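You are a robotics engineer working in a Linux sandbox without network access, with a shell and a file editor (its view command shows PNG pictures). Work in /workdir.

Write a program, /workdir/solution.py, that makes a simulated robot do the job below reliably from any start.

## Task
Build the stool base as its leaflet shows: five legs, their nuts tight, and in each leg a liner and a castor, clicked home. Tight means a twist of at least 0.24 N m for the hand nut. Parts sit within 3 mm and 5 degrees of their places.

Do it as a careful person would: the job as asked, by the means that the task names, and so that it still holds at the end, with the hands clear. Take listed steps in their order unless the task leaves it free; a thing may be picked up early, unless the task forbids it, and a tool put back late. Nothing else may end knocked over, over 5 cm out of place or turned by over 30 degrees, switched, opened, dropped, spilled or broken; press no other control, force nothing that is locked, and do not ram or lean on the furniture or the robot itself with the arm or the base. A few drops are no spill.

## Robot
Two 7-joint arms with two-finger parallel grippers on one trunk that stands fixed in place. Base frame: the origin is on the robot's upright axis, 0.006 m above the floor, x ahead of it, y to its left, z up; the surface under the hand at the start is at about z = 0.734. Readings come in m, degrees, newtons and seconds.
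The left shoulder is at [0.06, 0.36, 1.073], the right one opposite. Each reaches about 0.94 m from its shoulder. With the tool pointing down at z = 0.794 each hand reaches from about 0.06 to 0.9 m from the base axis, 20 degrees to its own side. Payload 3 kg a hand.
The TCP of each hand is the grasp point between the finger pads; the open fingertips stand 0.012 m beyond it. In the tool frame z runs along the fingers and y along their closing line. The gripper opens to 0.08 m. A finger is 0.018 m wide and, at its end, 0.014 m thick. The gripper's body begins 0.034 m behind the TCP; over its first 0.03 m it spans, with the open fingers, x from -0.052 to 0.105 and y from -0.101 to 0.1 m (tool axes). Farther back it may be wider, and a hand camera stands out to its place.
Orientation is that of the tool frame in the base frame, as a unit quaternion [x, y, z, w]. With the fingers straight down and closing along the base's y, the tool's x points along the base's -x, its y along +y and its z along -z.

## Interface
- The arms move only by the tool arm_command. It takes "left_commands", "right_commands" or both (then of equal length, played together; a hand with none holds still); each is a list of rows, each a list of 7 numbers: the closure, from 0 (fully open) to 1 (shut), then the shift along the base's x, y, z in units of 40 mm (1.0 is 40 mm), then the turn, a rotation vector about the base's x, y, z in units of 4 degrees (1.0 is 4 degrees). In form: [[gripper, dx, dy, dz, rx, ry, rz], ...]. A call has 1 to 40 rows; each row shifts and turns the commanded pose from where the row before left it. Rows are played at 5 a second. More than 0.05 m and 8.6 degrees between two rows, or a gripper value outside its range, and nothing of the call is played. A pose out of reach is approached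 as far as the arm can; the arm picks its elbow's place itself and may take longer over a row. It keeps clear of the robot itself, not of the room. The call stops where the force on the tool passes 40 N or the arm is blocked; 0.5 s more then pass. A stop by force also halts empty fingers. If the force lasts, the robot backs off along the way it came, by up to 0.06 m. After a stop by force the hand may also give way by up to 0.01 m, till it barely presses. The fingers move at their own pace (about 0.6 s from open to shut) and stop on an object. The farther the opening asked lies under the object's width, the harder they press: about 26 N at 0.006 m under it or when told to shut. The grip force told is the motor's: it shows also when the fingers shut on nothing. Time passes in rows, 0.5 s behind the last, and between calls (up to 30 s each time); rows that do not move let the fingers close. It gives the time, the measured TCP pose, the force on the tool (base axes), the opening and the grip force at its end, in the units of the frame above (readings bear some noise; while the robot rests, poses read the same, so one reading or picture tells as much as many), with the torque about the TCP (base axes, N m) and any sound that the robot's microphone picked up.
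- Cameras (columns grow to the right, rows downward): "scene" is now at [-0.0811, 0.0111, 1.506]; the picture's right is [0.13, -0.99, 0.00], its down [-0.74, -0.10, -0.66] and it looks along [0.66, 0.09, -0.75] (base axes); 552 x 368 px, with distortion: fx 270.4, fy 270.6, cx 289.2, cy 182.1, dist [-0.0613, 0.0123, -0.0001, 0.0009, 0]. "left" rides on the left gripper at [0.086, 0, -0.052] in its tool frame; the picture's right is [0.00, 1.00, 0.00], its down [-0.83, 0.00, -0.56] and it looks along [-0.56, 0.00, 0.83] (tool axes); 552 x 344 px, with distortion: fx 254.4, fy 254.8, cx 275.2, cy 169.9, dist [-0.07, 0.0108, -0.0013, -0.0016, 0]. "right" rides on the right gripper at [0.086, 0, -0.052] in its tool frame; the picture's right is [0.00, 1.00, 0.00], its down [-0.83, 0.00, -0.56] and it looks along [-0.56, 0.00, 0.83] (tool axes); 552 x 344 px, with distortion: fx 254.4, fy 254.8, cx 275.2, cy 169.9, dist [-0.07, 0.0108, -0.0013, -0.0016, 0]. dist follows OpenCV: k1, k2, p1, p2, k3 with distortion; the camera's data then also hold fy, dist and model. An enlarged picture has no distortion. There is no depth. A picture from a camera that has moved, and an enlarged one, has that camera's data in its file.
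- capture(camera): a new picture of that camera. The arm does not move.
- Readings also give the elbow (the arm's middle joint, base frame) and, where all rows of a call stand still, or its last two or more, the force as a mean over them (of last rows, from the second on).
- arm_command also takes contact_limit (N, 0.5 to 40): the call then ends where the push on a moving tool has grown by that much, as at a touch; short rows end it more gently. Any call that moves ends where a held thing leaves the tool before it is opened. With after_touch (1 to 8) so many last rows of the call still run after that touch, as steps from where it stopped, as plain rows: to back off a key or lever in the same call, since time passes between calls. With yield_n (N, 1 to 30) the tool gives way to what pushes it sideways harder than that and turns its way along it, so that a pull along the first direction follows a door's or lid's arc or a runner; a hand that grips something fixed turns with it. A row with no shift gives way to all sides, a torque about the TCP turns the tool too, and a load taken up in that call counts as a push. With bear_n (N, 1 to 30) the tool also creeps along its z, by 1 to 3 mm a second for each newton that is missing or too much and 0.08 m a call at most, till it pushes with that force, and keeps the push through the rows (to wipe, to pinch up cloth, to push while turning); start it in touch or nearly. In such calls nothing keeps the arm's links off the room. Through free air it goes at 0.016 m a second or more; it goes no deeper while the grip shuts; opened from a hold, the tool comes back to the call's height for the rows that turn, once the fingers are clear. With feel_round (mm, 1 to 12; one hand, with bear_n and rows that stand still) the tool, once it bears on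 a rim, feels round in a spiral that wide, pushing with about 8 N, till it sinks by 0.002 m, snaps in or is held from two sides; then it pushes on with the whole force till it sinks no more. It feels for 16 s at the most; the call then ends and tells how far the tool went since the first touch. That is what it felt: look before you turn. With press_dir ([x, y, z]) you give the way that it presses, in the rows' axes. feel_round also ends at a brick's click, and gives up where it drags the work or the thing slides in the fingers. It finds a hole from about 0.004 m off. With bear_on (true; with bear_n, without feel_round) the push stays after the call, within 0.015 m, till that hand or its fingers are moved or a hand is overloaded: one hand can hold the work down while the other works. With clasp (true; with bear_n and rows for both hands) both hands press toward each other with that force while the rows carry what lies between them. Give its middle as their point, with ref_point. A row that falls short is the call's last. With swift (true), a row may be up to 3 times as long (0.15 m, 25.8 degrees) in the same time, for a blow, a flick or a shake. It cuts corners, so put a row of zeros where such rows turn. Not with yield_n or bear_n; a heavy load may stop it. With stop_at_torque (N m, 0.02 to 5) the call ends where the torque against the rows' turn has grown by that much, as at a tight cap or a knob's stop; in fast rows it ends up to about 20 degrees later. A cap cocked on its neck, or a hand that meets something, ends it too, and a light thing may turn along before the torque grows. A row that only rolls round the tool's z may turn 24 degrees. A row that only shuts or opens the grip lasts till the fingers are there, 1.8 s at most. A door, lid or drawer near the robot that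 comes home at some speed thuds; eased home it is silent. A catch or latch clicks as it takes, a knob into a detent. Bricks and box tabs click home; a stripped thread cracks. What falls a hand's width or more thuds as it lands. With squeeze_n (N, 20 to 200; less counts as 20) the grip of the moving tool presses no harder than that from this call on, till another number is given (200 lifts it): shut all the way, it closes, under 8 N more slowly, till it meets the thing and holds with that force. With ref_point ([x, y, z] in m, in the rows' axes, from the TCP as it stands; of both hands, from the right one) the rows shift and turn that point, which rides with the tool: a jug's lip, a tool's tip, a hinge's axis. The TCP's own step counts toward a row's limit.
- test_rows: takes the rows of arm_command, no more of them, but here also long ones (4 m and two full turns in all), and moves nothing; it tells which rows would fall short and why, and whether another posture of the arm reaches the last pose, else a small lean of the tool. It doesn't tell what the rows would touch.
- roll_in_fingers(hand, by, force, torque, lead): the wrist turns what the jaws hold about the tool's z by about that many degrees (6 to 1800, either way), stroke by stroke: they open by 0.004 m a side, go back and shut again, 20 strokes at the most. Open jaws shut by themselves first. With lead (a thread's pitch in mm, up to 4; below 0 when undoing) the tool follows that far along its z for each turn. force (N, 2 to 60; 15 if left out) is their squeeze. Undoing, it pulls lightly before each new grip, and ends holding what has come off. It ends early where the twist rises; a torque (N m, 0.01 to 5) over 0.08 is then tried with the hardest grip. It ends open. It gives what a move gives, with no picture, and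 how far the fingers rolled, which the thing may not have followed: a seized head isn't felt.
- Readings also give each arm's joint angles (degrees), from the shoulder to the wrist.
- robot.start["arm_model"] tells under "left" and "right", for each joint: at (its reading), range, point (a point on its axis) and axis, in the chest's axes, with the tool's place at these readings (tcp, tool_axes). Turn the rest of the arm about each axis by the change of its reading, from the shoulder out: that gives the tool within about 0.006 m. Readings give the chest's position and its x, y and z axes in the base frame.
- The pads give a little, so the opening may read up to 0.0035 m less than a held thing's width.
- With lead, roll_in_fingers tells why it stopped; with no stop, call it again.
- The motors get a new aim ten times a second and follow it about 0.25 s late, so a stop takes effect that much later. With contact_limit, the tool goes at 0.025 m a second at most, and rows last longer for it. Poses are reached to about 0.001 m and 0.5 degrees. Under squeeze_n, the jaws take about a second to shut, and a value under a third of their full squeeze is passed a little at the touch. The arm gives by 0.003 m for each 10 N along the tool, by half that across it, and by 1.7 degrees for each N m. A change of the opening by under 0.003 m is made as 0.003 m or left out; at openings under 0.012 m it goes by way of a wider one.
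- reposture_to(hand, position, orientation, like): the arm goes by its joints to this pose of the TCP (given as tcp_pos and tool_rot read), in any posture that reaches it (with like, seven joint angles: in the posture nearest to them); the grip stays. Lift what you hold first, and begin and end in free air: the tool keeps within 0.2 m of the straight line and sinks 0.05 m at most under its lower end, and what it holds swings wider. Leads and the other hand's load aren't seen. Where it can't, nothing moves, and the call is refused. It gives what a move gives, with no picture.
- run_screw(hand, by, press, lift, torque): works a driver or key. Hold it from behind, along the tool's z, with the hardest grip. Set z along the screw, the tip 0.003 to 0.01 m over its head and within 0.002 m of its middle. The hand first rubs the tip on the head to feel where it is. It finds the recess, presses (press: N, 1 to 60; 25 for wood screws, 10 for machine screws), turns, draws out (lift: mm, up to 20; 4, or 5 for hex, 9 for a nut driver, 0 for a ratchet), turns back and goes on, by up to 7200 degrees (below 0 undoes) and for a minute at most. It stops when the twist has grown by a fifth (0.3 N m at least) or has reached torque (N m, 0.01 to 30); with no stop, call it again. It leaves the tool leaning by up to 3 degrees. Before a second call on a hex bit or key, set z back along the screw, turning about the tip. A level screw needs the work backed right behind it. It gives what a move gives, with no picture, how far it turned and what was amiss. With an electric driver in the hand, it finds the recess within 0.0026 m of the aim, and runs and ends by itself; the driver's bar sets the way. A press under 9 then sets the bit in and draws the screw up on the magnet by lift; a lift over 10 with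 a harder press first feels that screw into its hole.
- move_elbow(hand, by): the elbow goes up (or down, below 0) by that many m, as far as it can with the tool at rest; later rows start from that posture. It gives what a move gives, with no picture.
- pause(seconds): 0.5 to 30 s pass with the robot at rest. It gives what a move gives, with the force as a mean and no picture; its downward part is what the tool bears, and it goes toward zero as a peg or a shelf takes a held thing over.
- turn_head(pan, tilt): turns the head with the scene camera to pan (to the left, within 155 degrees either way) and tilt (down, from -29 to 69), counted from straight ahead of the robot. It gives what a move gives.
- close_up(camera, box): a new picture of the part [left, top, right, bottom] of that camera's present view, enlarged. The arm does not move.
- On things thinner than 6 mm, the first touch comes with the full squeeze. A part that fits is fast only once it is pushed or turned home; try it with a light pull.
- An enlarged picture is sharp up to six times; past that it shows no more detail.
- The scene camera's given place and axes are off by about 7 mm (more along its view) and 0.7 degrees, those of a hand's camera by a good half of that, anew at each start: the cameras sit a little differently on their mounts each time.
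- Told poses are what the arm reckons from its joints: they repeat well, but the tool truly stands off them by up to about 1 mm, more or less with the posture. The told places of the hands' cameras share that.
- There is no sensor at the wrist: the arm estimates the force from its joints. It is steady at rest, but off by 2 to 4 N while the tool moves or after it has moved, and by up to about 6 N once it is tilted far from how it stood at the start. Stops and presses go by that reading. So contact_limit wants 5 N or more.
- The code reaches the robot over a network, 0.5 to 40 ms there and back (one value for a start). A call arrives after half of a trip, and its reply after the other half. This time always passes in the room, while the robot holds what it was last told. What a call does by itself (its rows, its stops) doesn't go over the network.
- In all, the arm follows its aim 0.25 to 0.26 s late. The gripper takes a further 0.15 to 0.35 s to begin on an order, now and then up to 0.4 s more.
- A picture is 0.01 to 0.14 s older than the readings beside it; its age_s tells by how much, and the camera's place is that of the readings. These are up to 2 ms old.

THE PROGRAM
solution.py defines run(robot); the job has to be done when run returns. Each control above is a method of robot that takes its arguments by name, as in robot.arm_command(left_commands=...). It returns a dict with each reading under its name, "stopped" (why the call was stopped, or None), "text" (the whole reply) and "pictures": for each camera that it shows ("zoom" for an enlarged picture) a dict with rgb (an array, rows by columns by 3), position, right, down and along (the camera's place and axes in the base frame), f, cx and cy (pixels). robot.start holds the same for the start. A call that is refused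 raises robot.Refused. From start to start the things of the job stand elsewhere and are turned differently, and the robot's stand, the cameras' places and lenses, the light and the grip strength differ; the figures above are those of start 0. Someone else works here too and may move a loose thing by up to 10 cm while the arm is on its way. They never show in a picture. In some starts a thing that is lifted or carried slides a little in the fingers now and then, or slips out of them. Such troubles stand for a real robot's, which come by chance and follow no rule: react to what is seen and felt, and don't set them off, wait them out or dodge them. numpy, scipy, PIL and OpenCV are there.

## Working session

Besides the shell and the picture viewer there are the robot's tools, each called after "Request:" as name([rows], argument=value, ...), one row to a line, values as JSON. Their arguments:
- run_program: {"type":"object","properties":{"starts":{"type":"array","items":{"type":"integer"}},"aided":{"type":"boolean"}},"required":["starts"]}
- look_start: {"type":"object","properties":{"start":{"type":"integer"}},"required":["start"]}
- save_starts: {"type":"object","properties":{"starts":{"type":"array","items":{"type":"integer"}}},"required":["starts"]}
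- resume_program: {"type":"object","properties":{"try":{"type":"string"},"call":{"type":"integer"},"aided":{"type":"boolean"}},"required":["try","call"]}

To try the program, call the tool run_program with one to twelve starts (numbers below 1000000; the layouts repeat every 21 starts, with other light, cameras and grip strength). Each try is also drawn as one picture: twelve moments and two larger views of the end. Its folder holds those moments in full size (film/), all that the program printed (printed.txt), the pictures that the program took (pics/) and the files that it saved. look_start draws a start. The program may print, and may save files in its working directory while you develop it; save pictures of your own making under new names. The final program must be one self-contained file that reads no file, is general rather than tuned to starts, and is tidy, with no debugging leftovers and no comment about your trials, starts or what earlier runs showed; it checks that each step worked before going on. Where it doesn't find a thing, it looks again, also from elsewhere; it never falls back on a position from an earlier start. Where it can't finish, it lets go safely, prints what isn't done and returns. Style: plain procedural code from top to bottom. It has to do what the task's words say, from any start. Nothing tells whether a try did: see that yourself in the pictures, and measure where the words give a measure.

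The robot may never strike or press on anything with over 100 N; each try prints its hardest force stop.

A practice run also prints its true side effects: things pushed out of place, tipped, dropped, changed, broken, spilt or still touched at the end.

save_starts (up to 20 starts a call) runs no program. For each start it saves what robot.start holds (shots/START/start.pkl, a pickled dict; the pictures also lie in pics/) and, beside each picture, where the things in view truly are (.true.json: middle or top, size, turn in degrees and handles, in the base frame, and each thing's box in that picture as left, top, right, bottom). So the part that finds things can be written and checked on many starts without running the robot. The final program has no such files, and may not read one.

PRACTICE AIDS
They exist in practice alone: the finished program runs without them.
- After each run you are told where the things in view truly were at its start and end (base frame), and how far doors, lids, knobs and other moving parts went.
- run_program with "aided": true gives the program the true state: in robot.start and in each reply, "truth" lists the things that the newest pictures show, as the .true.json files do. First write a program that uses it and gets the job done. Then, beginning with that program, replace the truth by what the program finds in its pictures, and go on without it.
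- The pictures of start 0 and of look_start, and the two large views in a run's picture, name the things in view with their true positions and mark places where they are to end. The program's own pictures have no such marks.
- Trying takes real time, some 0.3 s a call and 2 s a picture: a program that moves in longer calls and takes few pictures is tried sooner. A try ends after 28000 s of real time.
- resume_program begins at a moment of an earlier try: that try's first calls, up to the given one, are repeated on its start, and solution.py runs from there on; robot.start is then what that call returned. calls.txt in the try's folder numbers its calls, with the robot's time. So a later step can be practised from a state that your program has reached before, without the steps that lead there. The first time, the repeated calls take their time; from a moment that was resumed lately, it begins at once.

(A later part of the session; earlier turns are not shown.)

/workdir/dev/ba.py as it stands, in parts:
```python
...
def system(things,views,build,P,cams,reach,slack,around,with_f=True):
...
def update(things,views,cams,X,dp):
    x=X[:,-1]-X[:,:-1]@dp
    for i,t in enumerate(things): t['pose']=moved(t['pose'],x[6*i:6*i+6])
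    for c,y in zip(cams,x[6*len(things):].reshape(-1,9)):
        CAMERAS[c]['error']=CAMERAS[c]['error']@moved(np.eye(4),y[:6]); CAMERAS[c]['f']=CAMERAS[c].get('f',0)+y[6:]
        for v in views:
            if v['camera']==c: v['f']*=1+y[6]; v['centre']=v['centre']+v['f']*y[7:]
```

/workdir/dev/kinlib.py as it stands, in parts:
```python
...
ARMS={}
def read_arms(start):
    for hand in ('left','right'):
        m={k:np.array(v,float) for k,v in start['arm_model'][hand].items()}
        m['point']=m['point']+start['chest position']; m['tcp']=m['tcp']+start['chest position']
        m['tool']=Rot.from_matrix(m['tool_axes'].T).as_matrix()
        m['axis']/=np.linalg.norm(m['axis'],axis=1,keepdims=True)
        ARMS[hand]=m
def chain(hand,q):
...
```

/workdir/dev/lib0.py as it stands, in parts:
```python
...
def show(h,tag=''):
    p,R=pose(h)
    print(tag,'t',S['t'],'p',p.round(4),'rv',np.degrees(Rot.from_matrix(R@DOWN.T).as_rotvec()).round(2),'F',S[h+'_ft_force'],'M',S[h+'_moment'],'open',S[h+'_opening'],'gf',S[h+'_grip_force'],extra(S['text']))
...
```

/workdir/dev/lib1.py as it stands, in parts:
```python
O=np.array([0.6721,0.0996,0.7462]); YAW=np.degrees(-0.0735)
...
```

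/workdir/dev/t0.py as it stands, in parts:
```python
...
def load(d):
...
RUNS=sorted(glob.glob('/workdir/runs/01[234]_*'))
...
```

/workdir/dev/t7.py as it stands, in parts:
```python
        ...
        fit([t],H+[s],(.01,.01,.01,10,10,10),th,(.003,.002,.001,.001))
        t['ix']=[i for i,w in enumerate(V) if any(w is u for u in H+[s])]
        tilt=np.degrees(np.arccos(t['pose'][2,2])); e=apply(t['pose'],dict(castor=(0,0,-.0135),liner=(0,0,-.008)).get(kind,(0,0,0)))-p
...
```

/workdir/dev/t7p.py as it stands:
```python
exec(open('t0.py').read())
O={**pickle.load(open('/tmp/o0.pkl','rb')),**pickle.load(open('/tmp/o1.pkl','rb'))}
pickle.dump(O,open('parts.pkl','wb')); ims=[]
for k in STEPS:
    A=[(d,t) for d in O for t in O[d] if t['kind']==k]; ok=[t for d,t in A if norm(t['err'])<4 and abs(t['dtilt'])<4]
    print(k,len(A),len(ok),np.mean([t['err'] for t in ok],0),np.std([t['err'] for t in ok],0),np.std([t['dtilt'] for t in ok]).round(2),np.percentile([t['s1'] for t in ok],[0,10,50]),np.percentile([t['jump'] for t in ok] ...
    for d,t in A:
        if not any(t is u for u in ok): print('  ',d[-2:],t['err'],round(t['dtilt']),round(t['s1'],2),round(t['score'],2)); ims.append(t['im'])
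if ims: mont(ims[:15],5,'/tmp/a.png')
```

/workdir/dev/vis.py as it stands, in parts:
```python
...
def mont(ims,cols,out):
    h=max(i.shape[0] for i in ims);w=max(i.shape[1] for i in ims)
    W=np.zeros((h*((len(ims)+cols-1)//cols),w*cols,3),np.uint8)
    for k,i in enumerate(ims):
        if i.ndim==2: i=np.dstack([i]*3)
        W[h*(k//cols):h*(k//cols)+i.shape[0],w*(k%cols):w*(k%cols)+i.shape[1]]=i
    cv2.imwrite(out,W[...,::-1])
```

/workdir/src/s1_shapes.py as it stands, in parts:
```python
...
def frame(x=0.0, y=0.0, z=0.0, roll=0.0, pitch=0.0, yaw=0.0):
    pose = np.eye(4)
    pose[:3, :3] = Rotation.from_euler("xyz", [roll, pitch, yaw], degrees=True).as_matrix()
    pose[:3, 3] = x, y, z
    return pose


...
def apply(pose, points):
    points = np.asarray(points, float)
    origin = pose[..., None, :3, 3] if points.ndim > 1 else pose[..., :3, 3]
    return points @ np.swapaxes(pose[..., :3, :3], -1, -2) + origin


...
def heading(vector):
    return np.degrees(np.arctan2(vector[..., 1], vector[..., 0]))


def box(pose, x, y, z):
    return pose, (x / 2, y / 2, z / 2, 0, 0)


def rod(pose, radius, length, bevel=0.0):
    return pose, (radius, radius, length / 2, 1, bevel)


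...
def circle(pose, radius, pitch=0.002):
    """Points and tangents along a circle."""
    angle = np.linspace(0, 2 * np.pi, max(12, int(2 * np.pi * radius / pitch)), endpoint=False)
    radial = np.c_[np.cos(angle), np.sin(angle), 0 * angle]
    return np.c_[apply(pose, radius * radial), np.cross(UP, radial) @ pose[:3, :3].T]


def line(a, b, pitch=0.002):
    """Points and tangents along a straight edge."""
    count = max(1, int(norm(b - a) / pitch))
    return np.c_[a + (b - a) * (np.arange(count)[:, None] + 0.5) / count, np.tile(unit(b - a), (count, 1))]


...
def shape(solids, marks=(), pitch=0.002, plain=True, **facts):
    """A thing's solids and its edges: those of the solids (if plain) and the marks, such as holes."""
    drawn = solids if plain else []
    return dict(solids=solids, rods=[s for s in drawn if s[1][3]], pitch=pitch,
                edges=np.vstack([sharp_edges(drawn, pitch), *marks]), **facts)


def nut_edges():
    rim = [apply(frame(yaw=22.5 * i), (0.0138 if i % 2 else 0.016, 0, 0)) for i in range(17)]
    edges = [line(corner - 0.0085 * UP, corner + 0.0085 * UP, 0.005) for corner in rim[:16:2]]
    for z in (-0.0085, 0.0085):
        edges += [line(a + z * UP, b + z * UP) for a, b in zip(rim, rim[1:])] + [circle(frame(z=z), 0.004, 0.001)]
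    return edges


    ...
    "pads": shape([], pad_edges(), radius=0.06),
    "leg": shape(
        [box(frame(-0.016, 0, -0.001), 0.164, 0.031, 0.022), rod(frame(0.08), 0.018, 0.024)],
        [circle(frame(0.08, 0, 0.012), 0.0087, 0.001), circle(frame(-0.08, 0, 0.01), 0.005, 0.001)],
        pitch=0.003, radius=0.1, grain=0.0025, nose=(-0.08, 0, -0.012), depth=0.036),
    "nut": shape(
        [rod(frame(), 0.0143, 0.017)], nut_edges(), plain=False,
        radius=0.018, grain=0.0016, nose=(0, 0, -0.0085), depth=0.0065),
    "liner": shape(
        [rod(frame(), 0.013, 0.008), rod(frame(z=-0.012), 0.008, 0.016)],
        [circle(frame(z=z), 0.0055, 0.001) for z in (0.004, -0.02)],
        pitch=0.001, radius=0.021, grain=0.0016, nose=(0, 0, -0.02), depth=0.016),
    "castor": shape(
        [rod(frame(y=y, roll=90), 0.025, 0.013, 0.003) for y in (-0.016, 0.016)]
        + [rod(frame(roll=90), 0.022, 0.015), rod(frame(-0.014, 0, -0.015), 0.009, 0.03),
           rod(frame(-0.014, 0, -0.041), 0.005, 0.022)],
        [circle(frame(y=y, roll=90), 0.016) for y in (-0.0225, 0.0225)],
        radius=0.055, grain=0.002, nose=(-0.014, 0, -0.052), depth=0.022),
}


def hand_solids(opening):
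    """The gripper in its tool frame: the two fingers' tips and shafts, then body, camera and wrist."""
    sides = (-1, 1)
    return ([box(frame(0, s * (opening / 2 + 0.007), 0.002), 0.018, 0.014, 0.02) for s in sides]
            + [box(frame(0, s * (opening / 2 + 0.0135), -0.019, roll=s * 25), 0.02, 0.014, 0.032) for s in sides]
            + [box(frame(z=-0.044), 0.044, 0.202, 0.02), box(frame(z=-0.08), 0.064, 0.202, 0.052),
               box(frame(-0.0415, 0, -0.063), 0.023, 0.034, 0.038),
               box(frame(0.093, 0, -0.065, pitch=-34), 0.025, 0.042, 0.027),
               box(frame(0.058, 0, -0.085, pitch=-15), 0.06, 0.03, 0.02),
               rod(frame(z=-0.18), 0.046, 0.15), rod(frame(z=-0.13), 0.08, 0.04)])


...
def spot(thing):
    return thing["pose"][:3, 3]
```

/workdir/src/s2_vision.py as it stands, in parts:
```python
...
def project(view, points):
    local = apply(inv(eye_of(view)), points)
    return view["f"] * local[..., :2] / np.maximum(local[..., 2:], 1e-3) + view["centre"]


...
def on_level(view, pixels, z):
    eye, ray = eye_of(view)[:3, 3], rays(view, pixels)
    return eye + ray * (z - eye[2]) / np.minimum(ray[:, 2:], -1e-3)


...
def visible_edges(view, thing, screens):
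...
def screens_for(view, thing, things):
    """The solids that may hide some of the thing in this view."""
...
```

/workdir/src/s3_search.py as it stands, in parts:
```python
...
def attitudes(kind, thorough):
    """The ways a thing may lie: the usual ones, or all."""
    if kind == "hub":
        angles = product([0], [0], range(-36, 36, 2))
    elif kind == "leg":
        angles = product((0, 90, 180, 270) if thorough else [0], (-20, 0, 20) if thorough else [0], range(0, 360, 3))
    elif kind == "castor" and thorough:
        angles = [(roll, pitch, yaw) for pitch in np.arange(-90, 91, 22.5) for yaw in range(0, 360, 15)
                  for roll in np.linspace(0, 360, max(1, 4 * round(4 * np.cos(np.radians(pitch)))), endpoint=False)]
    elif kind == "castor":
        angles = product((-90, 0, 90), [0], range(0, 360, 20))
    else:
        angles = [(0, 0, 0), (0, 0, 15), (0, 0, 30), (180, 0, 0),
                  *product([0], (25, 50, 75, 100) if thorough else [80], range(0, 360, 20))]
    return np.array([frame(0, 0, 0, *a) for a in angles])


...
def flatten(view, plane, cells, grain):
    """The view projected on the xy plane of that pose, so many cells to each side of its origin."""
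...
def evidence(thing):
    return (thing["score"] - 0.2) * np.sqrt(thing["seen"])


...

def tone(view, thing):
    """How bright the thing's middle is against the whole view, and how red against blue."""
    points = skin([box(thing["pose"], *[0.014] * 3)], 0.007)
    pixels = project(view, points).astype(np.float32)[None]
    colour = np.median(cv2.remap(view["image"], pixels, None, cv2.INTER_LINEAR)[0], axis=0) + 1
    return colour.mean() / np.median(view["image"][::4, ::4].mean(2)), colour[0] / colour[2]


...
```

View /tmp/a.png

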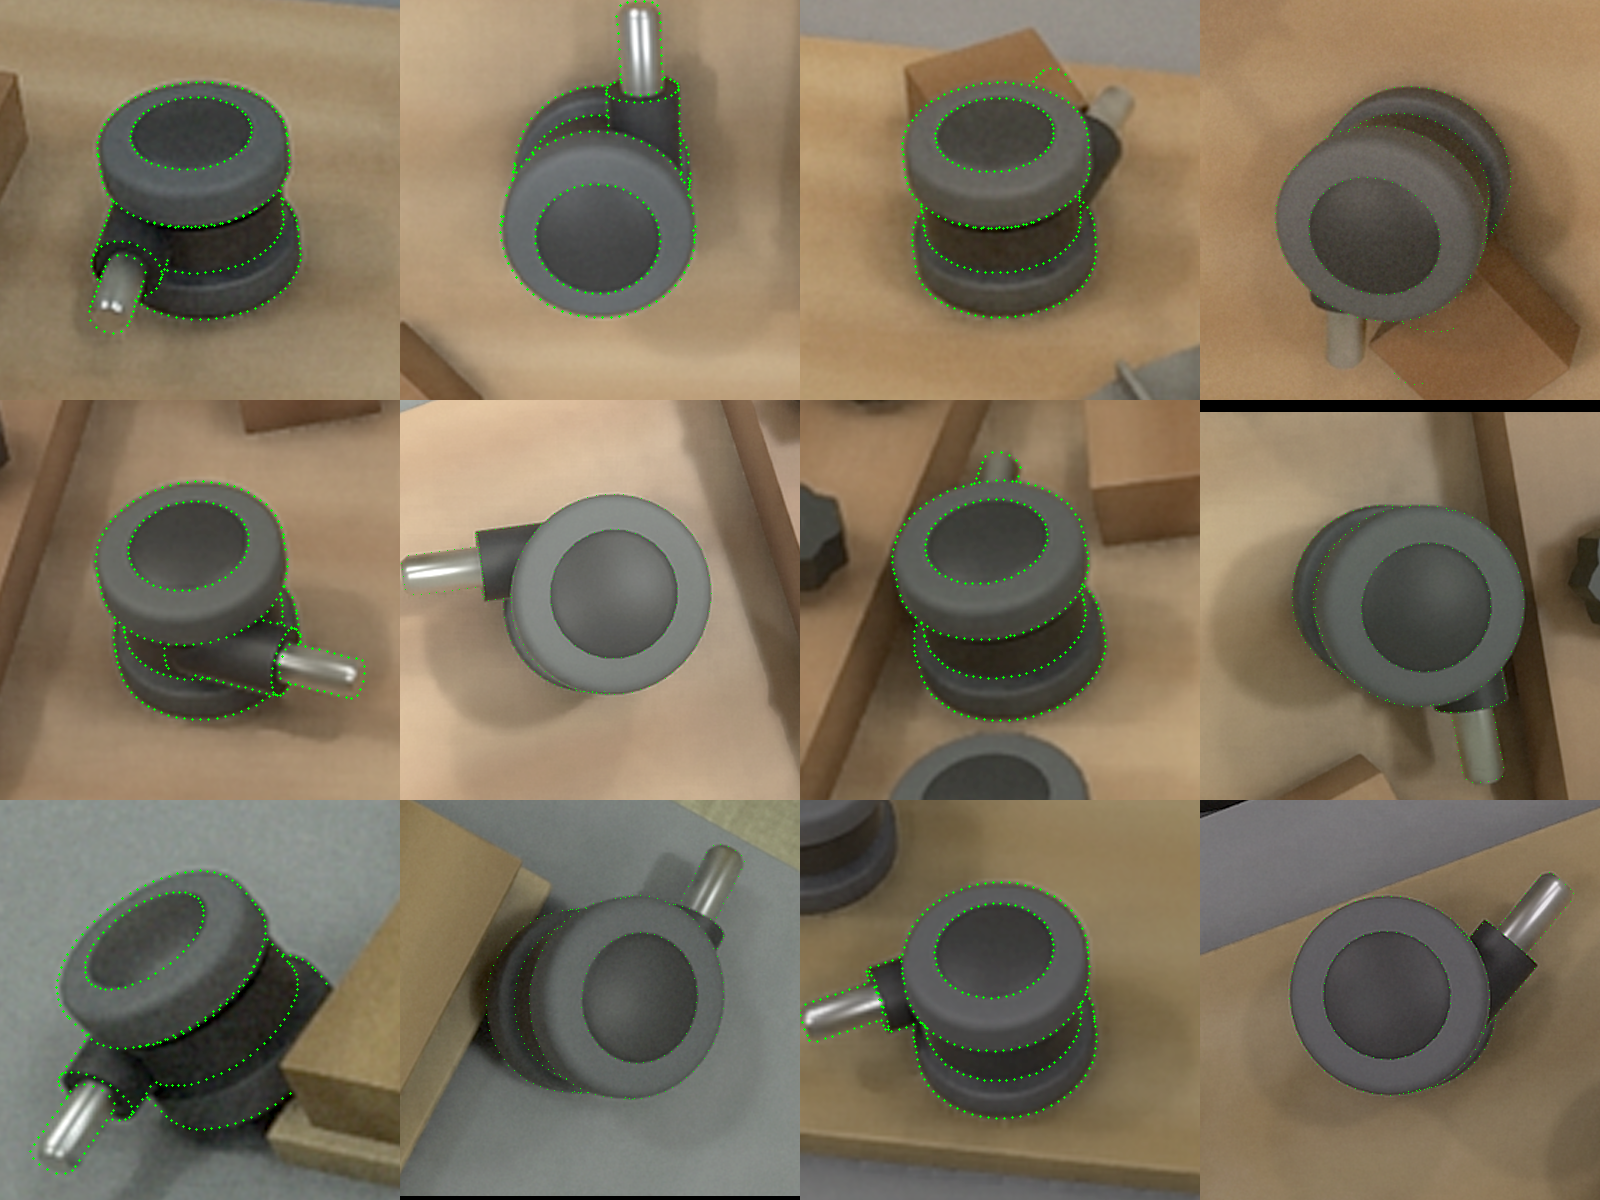

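```bash
cd /workdir/dev; cat > t9.py <<'E'
exec(open('ba.py').read())
def build(P):
    g=lambda k:P[k]/1000
    rim=[apply(frame(yaw=22.5*i),(g('nu_in') if i%2 else g('nu_out'),0,0)) for i in range(17)]; h=g('nu_h')/2
    e=[line(c-h*UP,c+h*UP,.005) for c in rim[:16:2]]
    for z in(-h,h): e+=[line(a+z*UP,b+z*UP) for a,b in zip(rim,rim[1:])]+[circle(frame(z=z),g('nu_hole'),.001)]
    return dict(leg=shape([box(frame((g('le_x1')-g('le_x0'))/2,0,(g('le_top')-.012)/2),g('le_x0')+g('le_x1'),g('le_w'),g('le_top')+.012),rod(frame(.08),g('le_R'),.024)],
        [circle(frame(.08,0,.012),g('le_bore'),.001),circle(frame(-.08,0,g('le_hz')),g('le_hole'),.001)],pitch=.00301,radius=.1,grain=.0025),
      nut=shape([rod(frame(),.0138,.0165)],e,plain=False,radius=.018),
      liner=shape([rod(frame(),g('li_R'),g('li_h'))],[circle(frame(z=g('li_h')/2),g('li_bore'),.001)],pitch=.00101,radius=.02))
P=dict(le_x0=98,le_x1=66,le_top=10,le_w=31,le_R=18,le_bore=8.7,le_hz=10.01,le_hole=5,nu_in=13.8,nu_out=16,nu_h=17,nu_hole=4,li_R=13,li_h=8,li_bore=5.5)
C=pickle.load(open('calib.pkl','rb')); O=pickle.load(open('parts.pkl','rb')); D=[]
for d in RUNS[4:]:
    th=[t for t in O[d] if t['kind']!='castor' and norm(t['err']+[2.5,0,0])<2.5 and abs(t['dtilt'])<3]
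    if th:
        V=load(d)
        for t in th: t['views']=[V[i] for i in t['ix']]; t['pose']=frame(*spot(t),yaw=heading(t['pose'][:3,0]))
        D.append((d,th,C[d][1],[V[i] for i in {i for t in th for i in t['ix']}]))
for it,reach in enumerate((.002,.002,.0015,.001,.001,.001)):
    H=np.eye(len(P))*1e5;b=0;Xs=[];r=[]
    for d,th,c,V in D:
        CAMERAS.update(c); h,bb,X,rr=system(th,V,build,P,(),reach,(.01,.01,.01,.01,.01,5),C[d][0]); H=H+h;b=b+bb;Xs.append(X);r.append(rr)
    dp=np.linalg.solve(H,b)
    for k,x in zip(P,dp): P[k]+=x*1000
    for (d,th,c,V),X in zip(D,Xs): update(th,V,(),X,dp)
print(np.mean(r)*1000,{k:round(float(v),2) for k,v in P.items()})
ims=[]
for d,th,c,V in D[:6]:
    CAMERAS.update(c); t=[t for t in th if t['kind']=='leg'][0]
    for v in t['views'][:2]:
        pl=t['pose']@frame(z=.01,yaw=90); im=flatten(v,pl,400,.0003)[0][300:500].clip(0,255).astype(np.uint8).copy()
        pts,_=visible_edges(v,t,screens_for(v,t,C[d][0])); q=apply(inv(pl),on_level(v,project(v,pts),pl[2,3]))/.0003
        for x,y,_ in q: cv2.circle(im,(int(round(y+400)),int(round(x+100))),1,(0,255,0),-1)
        ims.append(im)
mont(ims,2,'/tmp/a.png')
E
time python3 t9.py
```

```text
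0.23954631972833482 {'le_x0': 98.1, 'le_x1': 67.02, 'le_top': 9.01, 'le_w': 30.63, 'le_R': 17.88, 'le_bore': 8.67, 'le_hz': 9.09, 'le_hole': 4.92, 'nu_in': 13.83, 'nu_out': 16.11, 'nu_h': 16.99, 'nu_hole': 4.13, 'li_R': 13.06, 'li_h': 7.58, 'li_bore': 5.65}
real	0m12.422s
user	0m12.399s
sys	0m0.372s
```

View /tmp/a.png

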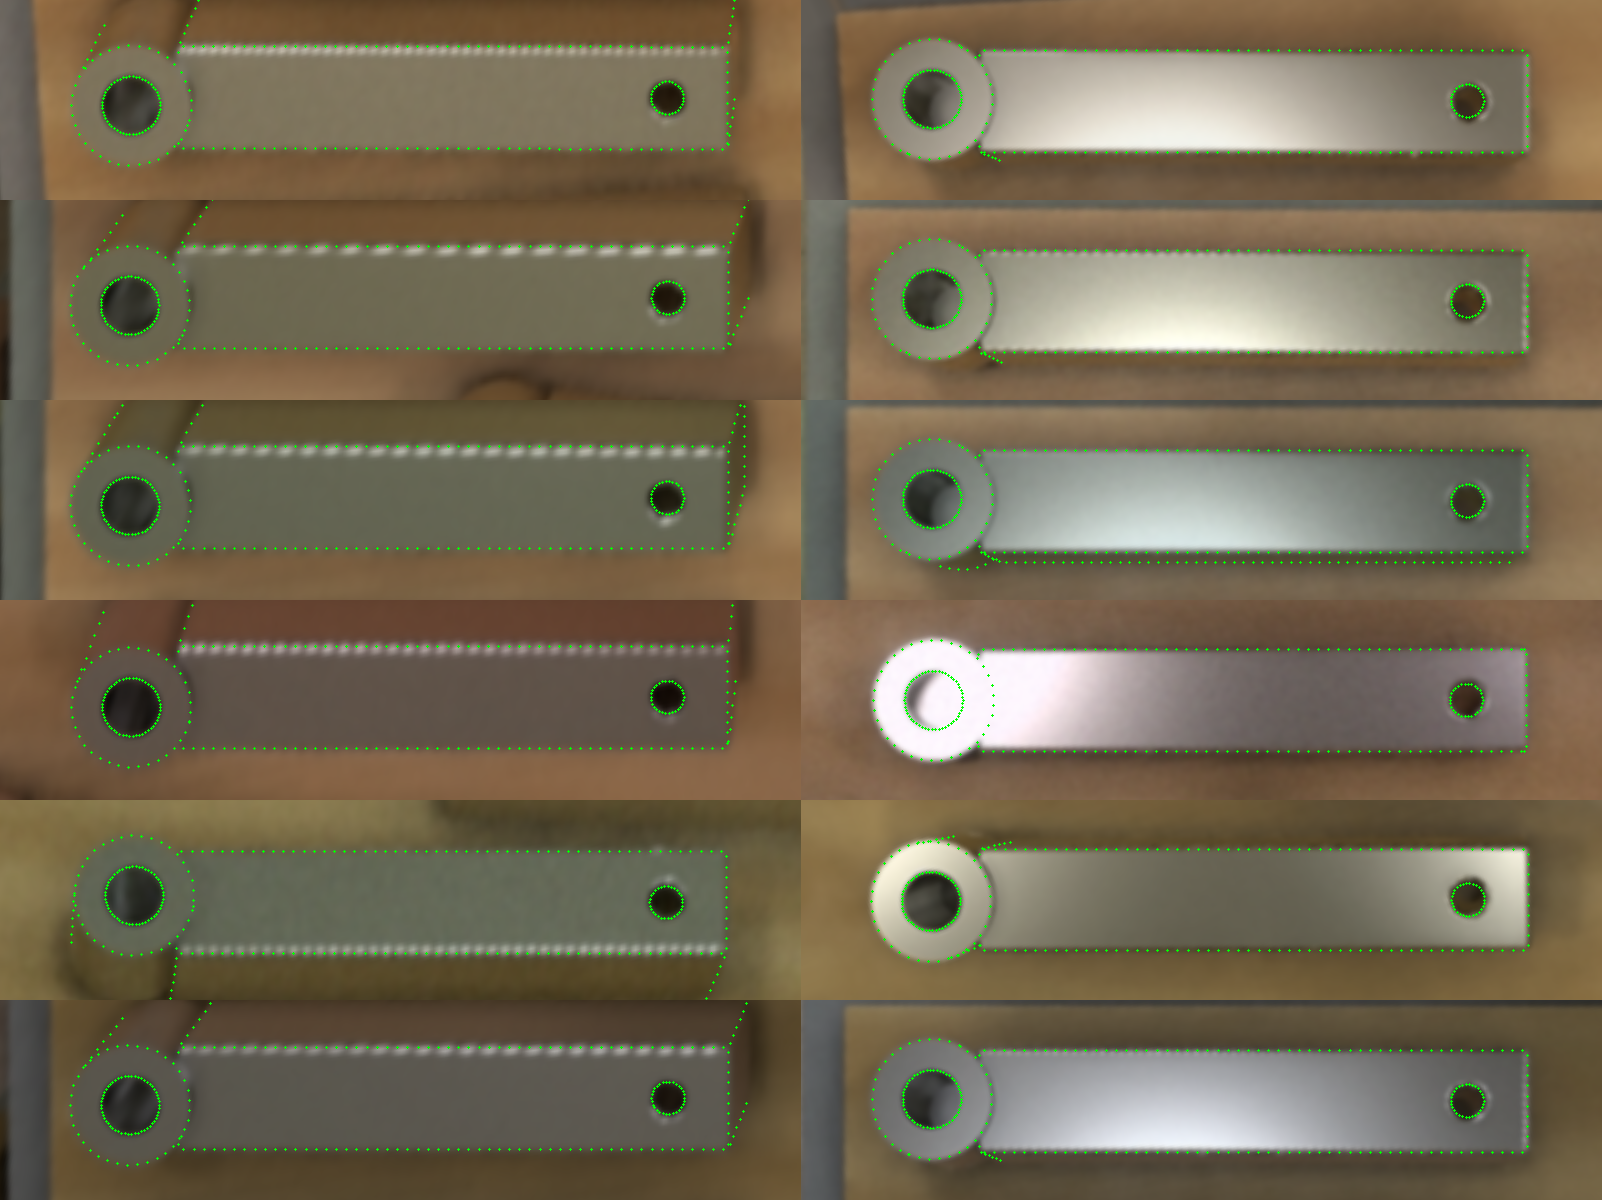

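```bash
cd /workdir/src; python3 - <<'E'
s=open('s1_shapes.py').read()
a=s.index('    "leg": shape('); b=s.index('def hand_solids')
s=s[:a]+'''    "leg": shape(
        [box(frame(-0.0155, 0, -0.0015), 0.166, 0.032, 0.021), rod(frame(0.08), 0.0183, 0.024)], leg_edges(),
        plain=False, radius=0.1, grain=0.0025, nose=(-0.08, 0, -0.012), depth=0.036),
    "nut": shape(
        [rod(frame(), 0.0139, 0.017)], nut_edges(), plain=False,
        radius=0.018, grain=0.0016, nose=(0, 0, -0.0085), depth=0.0065),
    "liner": shape(
        [rod(frame(), 0.013, 0.008), rod(frame(z=-0.012), 0.008, 0.016)],
        [circle(frame(z=z), 0.0056, 0.001) for z in (0.004, -0.02)],
        pitch=0.001, radius=0.021, grain=0.0016, nose=(0, 0, -0.02), depth=0.016),
    "castor": shape(
        [rod(frame(y=y, roll=90), 0.025, 0.013, 0.0028) for y in (-0.0157, 0.0157)]
        + [rod(frame(roll=90), 0.0214, 0.0154), rod(frame(-0.013, 0, -0.0155), 0.0092, 0.031),
           rod(frame(-0.013, 0, -0.0414), 0.0052, 0.0208, 0.001)],
        [circle(frame(y=y, roll=90), 0.0159) for y in (-0.0224, 0.0224)],
        radius=0.055, grain=0.002, nose=(-0.013, 0, -0.0518), depth=0.0208),
}


'''+s[b:]
s=s.replace('''def nut_edges():''','''def leg_edges():
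    """The top's edges only: the sides mirror the board and hardly show."""
    corners = np.array([(64, 15.3, 9), (-98, 15.3, 9), (-98, -15.3, 9), (64, -15.3, 9)]) / 1000
    return [line(a, b, pitch) for a, b, pitch in zip(corners, corners[1:], (0.003, 0.0015, 0.003))] + [
        circle(frame(0.08, 0, 0.012), 0.0179, 0.0015), circle(frame(0.08, 0, 0.012), 0.0087, 0.001),
        circle(frame(-0.08, 0, 0.009), 0.0049, 0.001)]


def nut_edges():''')
s=s.replace("(0.0138 if i % 2 else 0.016, 0, 0)","(0.0139 if i % 2 else 0.0161, 0, 0)").replace("circle(frame(z=z), 0.004, 0.001)","circle(frame(z=z), 0.0041, 0.001)")
open('s1_shapes.py','w').write(s)
s=open('s3_search.py').read()
s=s.replace("product((0, 90, 180, 270) if thorough else [0], (-20, 0, 20) if thorough else [0], range(0, 360, 3))","product((-22, 0, 22) if thorough else [0], (-12, 0, 12) if thorough else [0], range(0, 360, 3))")
s=s.replace('return (thing["score"] - 0.2) * np.sqrt(thing["seen"])','return (thing["score"] - 0.2) * thing["seen"]')
s=s.replace('''def tone(''','''def sweep_stem(castor, views, around):
    """The wheels look alike all round, so the stem is tried at every angle about their axle."""
    guesses = [dict(castor, pose=castor["pose"] @ frame(pitch=pitch, yaw=yaw))
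               for pitch in range(0, 360, 6) for yaw in (0, 180)]
    for reaches in (0.003,), (0.002, 0.001, 0.001):
        for guess in guesses:
            fit([guess], views, (0.001, 0.001, 0.001, 1, 4, 1), around, reaches, guess["pose"][:3, :3])
        guesses = sorted(guesses, key=evidence)[-12:]
    castor.update(guesses[-1])


def tone(''')
open('s3_search.py','w').write(s)
E
cd ../dev; sed -i "s/^        t\['ix'\]=/        if kind=='castor': sweep_stem(t,H+[s],th); fit([t],H+[s],(.01,.01,.01,10,10,10),th,(.003,.002,.001,.001))\n        t['ix']=/" t7.py; time python3 t7.py 0 & python3 t7.py 1; wait; python3 t7p.py
```

```text
leg 94 88 [-0.03 -0.26  0.24] [0.77 0.63 0.97] 0.75 [0.53 0.6  0.7 ] [1.02 2.64 3.91]
   t5 [-4.42  0.29 -6.68] -1 0.42 0.33
   25 [-3.54 -0.46  2.38] 2 0.53 0.45
   t3 [-1.09 -1.44 -3.26] 12 0.66 0.42
   32 [-1.65  0.7   0.85] 9 0.68 0.45
   32 [-2.65  0.77  4.94] 1 0.69 0.5
   40 [-1.98  0.05 -3.25] 10 0.68 0.44
nut 10 10 [-0.16 -0.02 -0.08] [0.7  0.41 0.87] 0.4 [0.56 0.57 0.61] [1.59 3.36 3.85]
liner 20 16 [ 0.12  0.14 -0.69] [0.68 0.72 1.03] 0.63 [0.7  0.74 0.89] [1.52 2.19 2.37]
   t2 [ 0.29 -1.48 -7.46] 0 0.0 0.0
   t2 [ 3.38  0.18 -6.85] 0 0.0 0.0
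   41 [-0.66 -1.38 -7.52] 0 0.0 0.0
   t3 [-0.02 -1.55 -7.61] 0 0.0 0.0
castor 73 64 [-0.21  0.1  -0.14] [0.61 0.68 0.66] 0.4 [0.44 0.52 0.66] [0.64 1.6  3.18]
   21 [ 6.86 -2.49  0.62] 29 0.4 0.45
   25 [ 9.68 -0.58  8.05] 46 0.42 0.31
   29 [ 9.47 -0.39  3.61] 41 0.5 0.43
   29 [12.09  3.34  9.87] 66 0.45 0.29
   31 [-14.05  -0.99   5.84] 40 0.55 0.47
   35 [ -3.4   -3.46 -14.27] 11 0.47 0.23
   41 [-10.44  15.16 -15.24] 62 0.47 0.26
   22 [-17.28  -6.65  -9.61] 1 0.48 0.29
   34 [-19.44  -8.73  -8.69] -10 0.55 0.35
real	0m57.679s
user	0m57.108s
sys	0m0.200s
```

View /tmp/a.png

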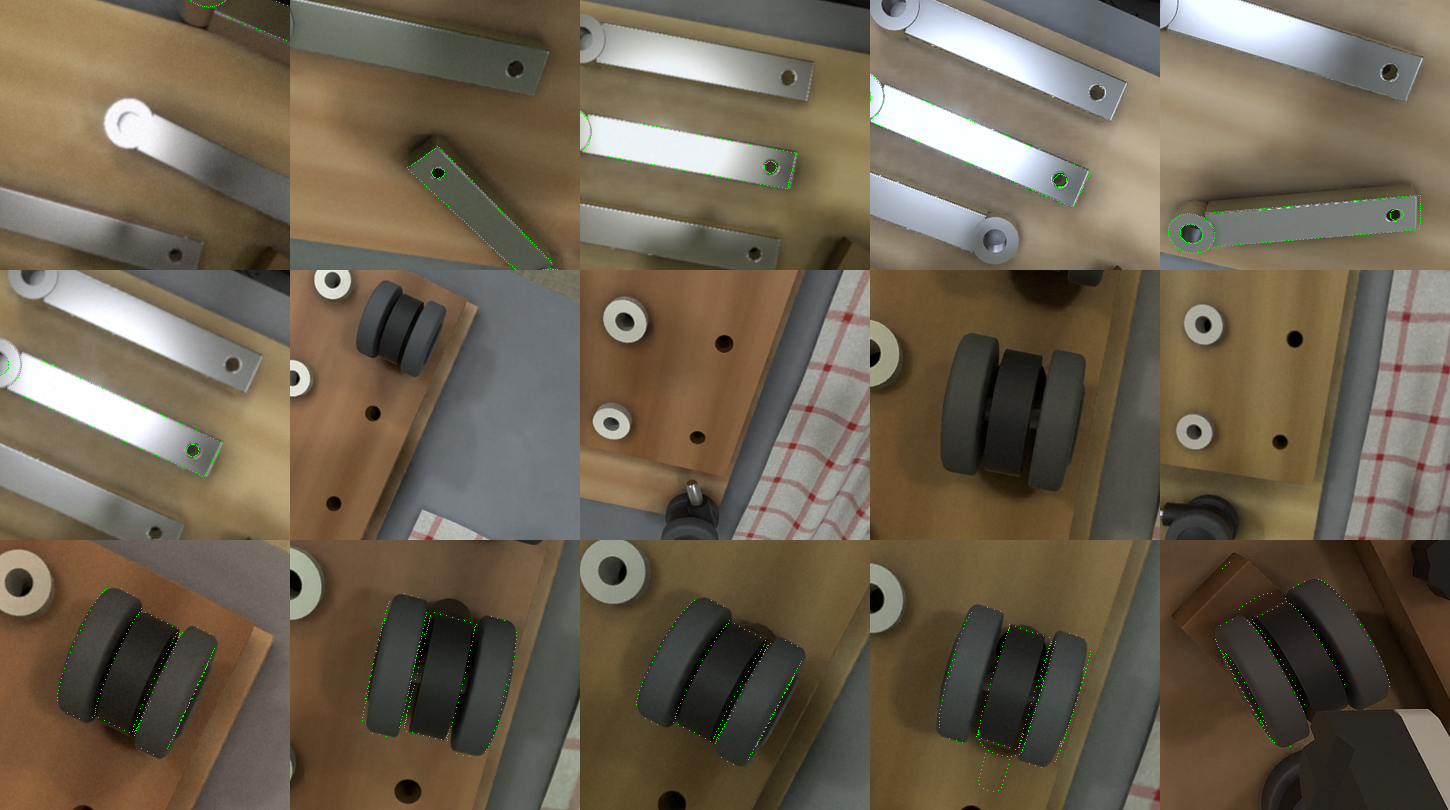

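```bash
cd /workdir/dev; python3 - <<'E'
import pickle,numpy as np
np.set_printoptions(precision=3,suppress=True,linewidth=200)
s=pickle.load(open('../shots/0/start.pkl','rb'))
print(s['arm_model']['left']['range'], [k for k in s if 'head' in k or 'surf' in k]); 
exec(open('kinlib.py').read()); read_arms(s)
for h in ARMS:
    p,R,pt,ax=chain(h,np.array([[0,0,0,90,0,90,0.]])); print(p,R[0].ravel(),'\n',np.c_[pt[0],ax[0]])
for i in range(0,40,5):
    s=pickle.load(open(f'../shots/{i}/start.pkl','rb')); print(s['head pan, tilt'],s['chest position'],s['left_tcp_pos'],s['right_tcp_pos'],s['pictures']['scene']['position'])
E
head -30 ../runs/013_start22/calls.txt | cut -c1-150 | tail -8
```

```text
[[-164.0, 164.0], [-99.0, 99.0], [-164.0, 164.0], [6.0, 174.0], [-164.0, 164.0], [-33.0, 179.0], [-209.0, 119.0]] ['head pan, tilt']
[[0.615 0.36  1.265]] [-1.  0. -0.  0.  1.  0.  0.  0. -1.] 
 [[ 0.06   0.36   1.073  0.     0.    -1.   ]
 [ 0.06   0.36   1.073  0.     1.     0.   ]
 [ 0.06   0.36   1.389 -0.    -0.    -1.   ]
 [ 0.142  0.36   1.389  0.     1.     0.   ]
 [ 0.526  0.36   1.472 -1.     0.     0.   ]
 [ 0.526  0.36   1.472  0.     1.    -0.   ]
 [ 0.614  0.36   1.365  0.    -0.     1.   ]]
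[[ 0.615 -0.36   1.265]] [-1. -0.  0. -0.  1.  0. -0.  0. -1.] 
 [[ 0.06  -0.36   1.073  0.     0.     1.   ]
 [ 0.06  -0.36   1.073 -0.     1.     0.   ]
 [ 0.06  -0.36   1.389 -0.     0.     1.   ]
 [ 0.142 -0.36   1.389 -0.     1.    -0.   ]
 [ 0.527 -0.36   1.472  1.    -0.    -0.   ]
 [ 0.527 -0.36   1.472  0.     1.     0.   ]
 [ 0.614 -0.36   1.365  0.     0.    -1.   ]]
[7.6, 48.6] [-0.0, 0.0, 1.0731] [0.499, 0.271, 1.0503] [0.6132, -0.2319, 1.0488] [-0.081  0.011  1.506]
[5.4, 48.2] [0.0001, -0.0001, 1.073] [0.5106, 0.238, 1.0265] [0.4928, -0.1774, 1.0354] [-0.08   0.008  1.506]
[7.9, 48.5] [-0.0001, -0.0001, 1.0731] [0.4933, 0.1962, 1.0506] [0.4515, -0.2649, 1.0101] [-0.081  0.011  1.506]
[6.4, 45.4] [-0.0, 0.0, 1.0731] [0.5274, 0.237, 1.0135] [0.5375, -0.2088, 1.0246] [-0.078  0.01   1.511]
[2.2, 50.7] [-0.0001, 0.0001, 1.0727] [0.483, 0.2304, 1.0164] [0.5735, -0.2566, 0.9998] [-0.083  0.003  1.503]
[10.8, 47.3] [-0.0, 0.0, 1.073] [0.5479, 0.29, 1.0584] [0.5744, -0.1477, 1.0648] [-0.081  0.016  1.508]
[4.8, 49.1] [0.0001, -0.0, 1.0729] [0.5441, 0.1886, 1.02] [0.4689, -0.2125, 1.0394] [-0.081  0.007  1.505]
[2.9, 48.1] [-0.0, -0.0, 1.0728] [0.4914, 0.1956, 1.088] [0.6317, -0.2907, 1.0481] [-0.08   0.004  1.507]
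23 19.7 s close_up
24 19.8 s capture
25 22.2 s reposture_to
26 22.2 s capture
27 22.3 s close_up
28 23.6 s reposture_to
29 23.6 s capture
30 23.6 s close_up
```

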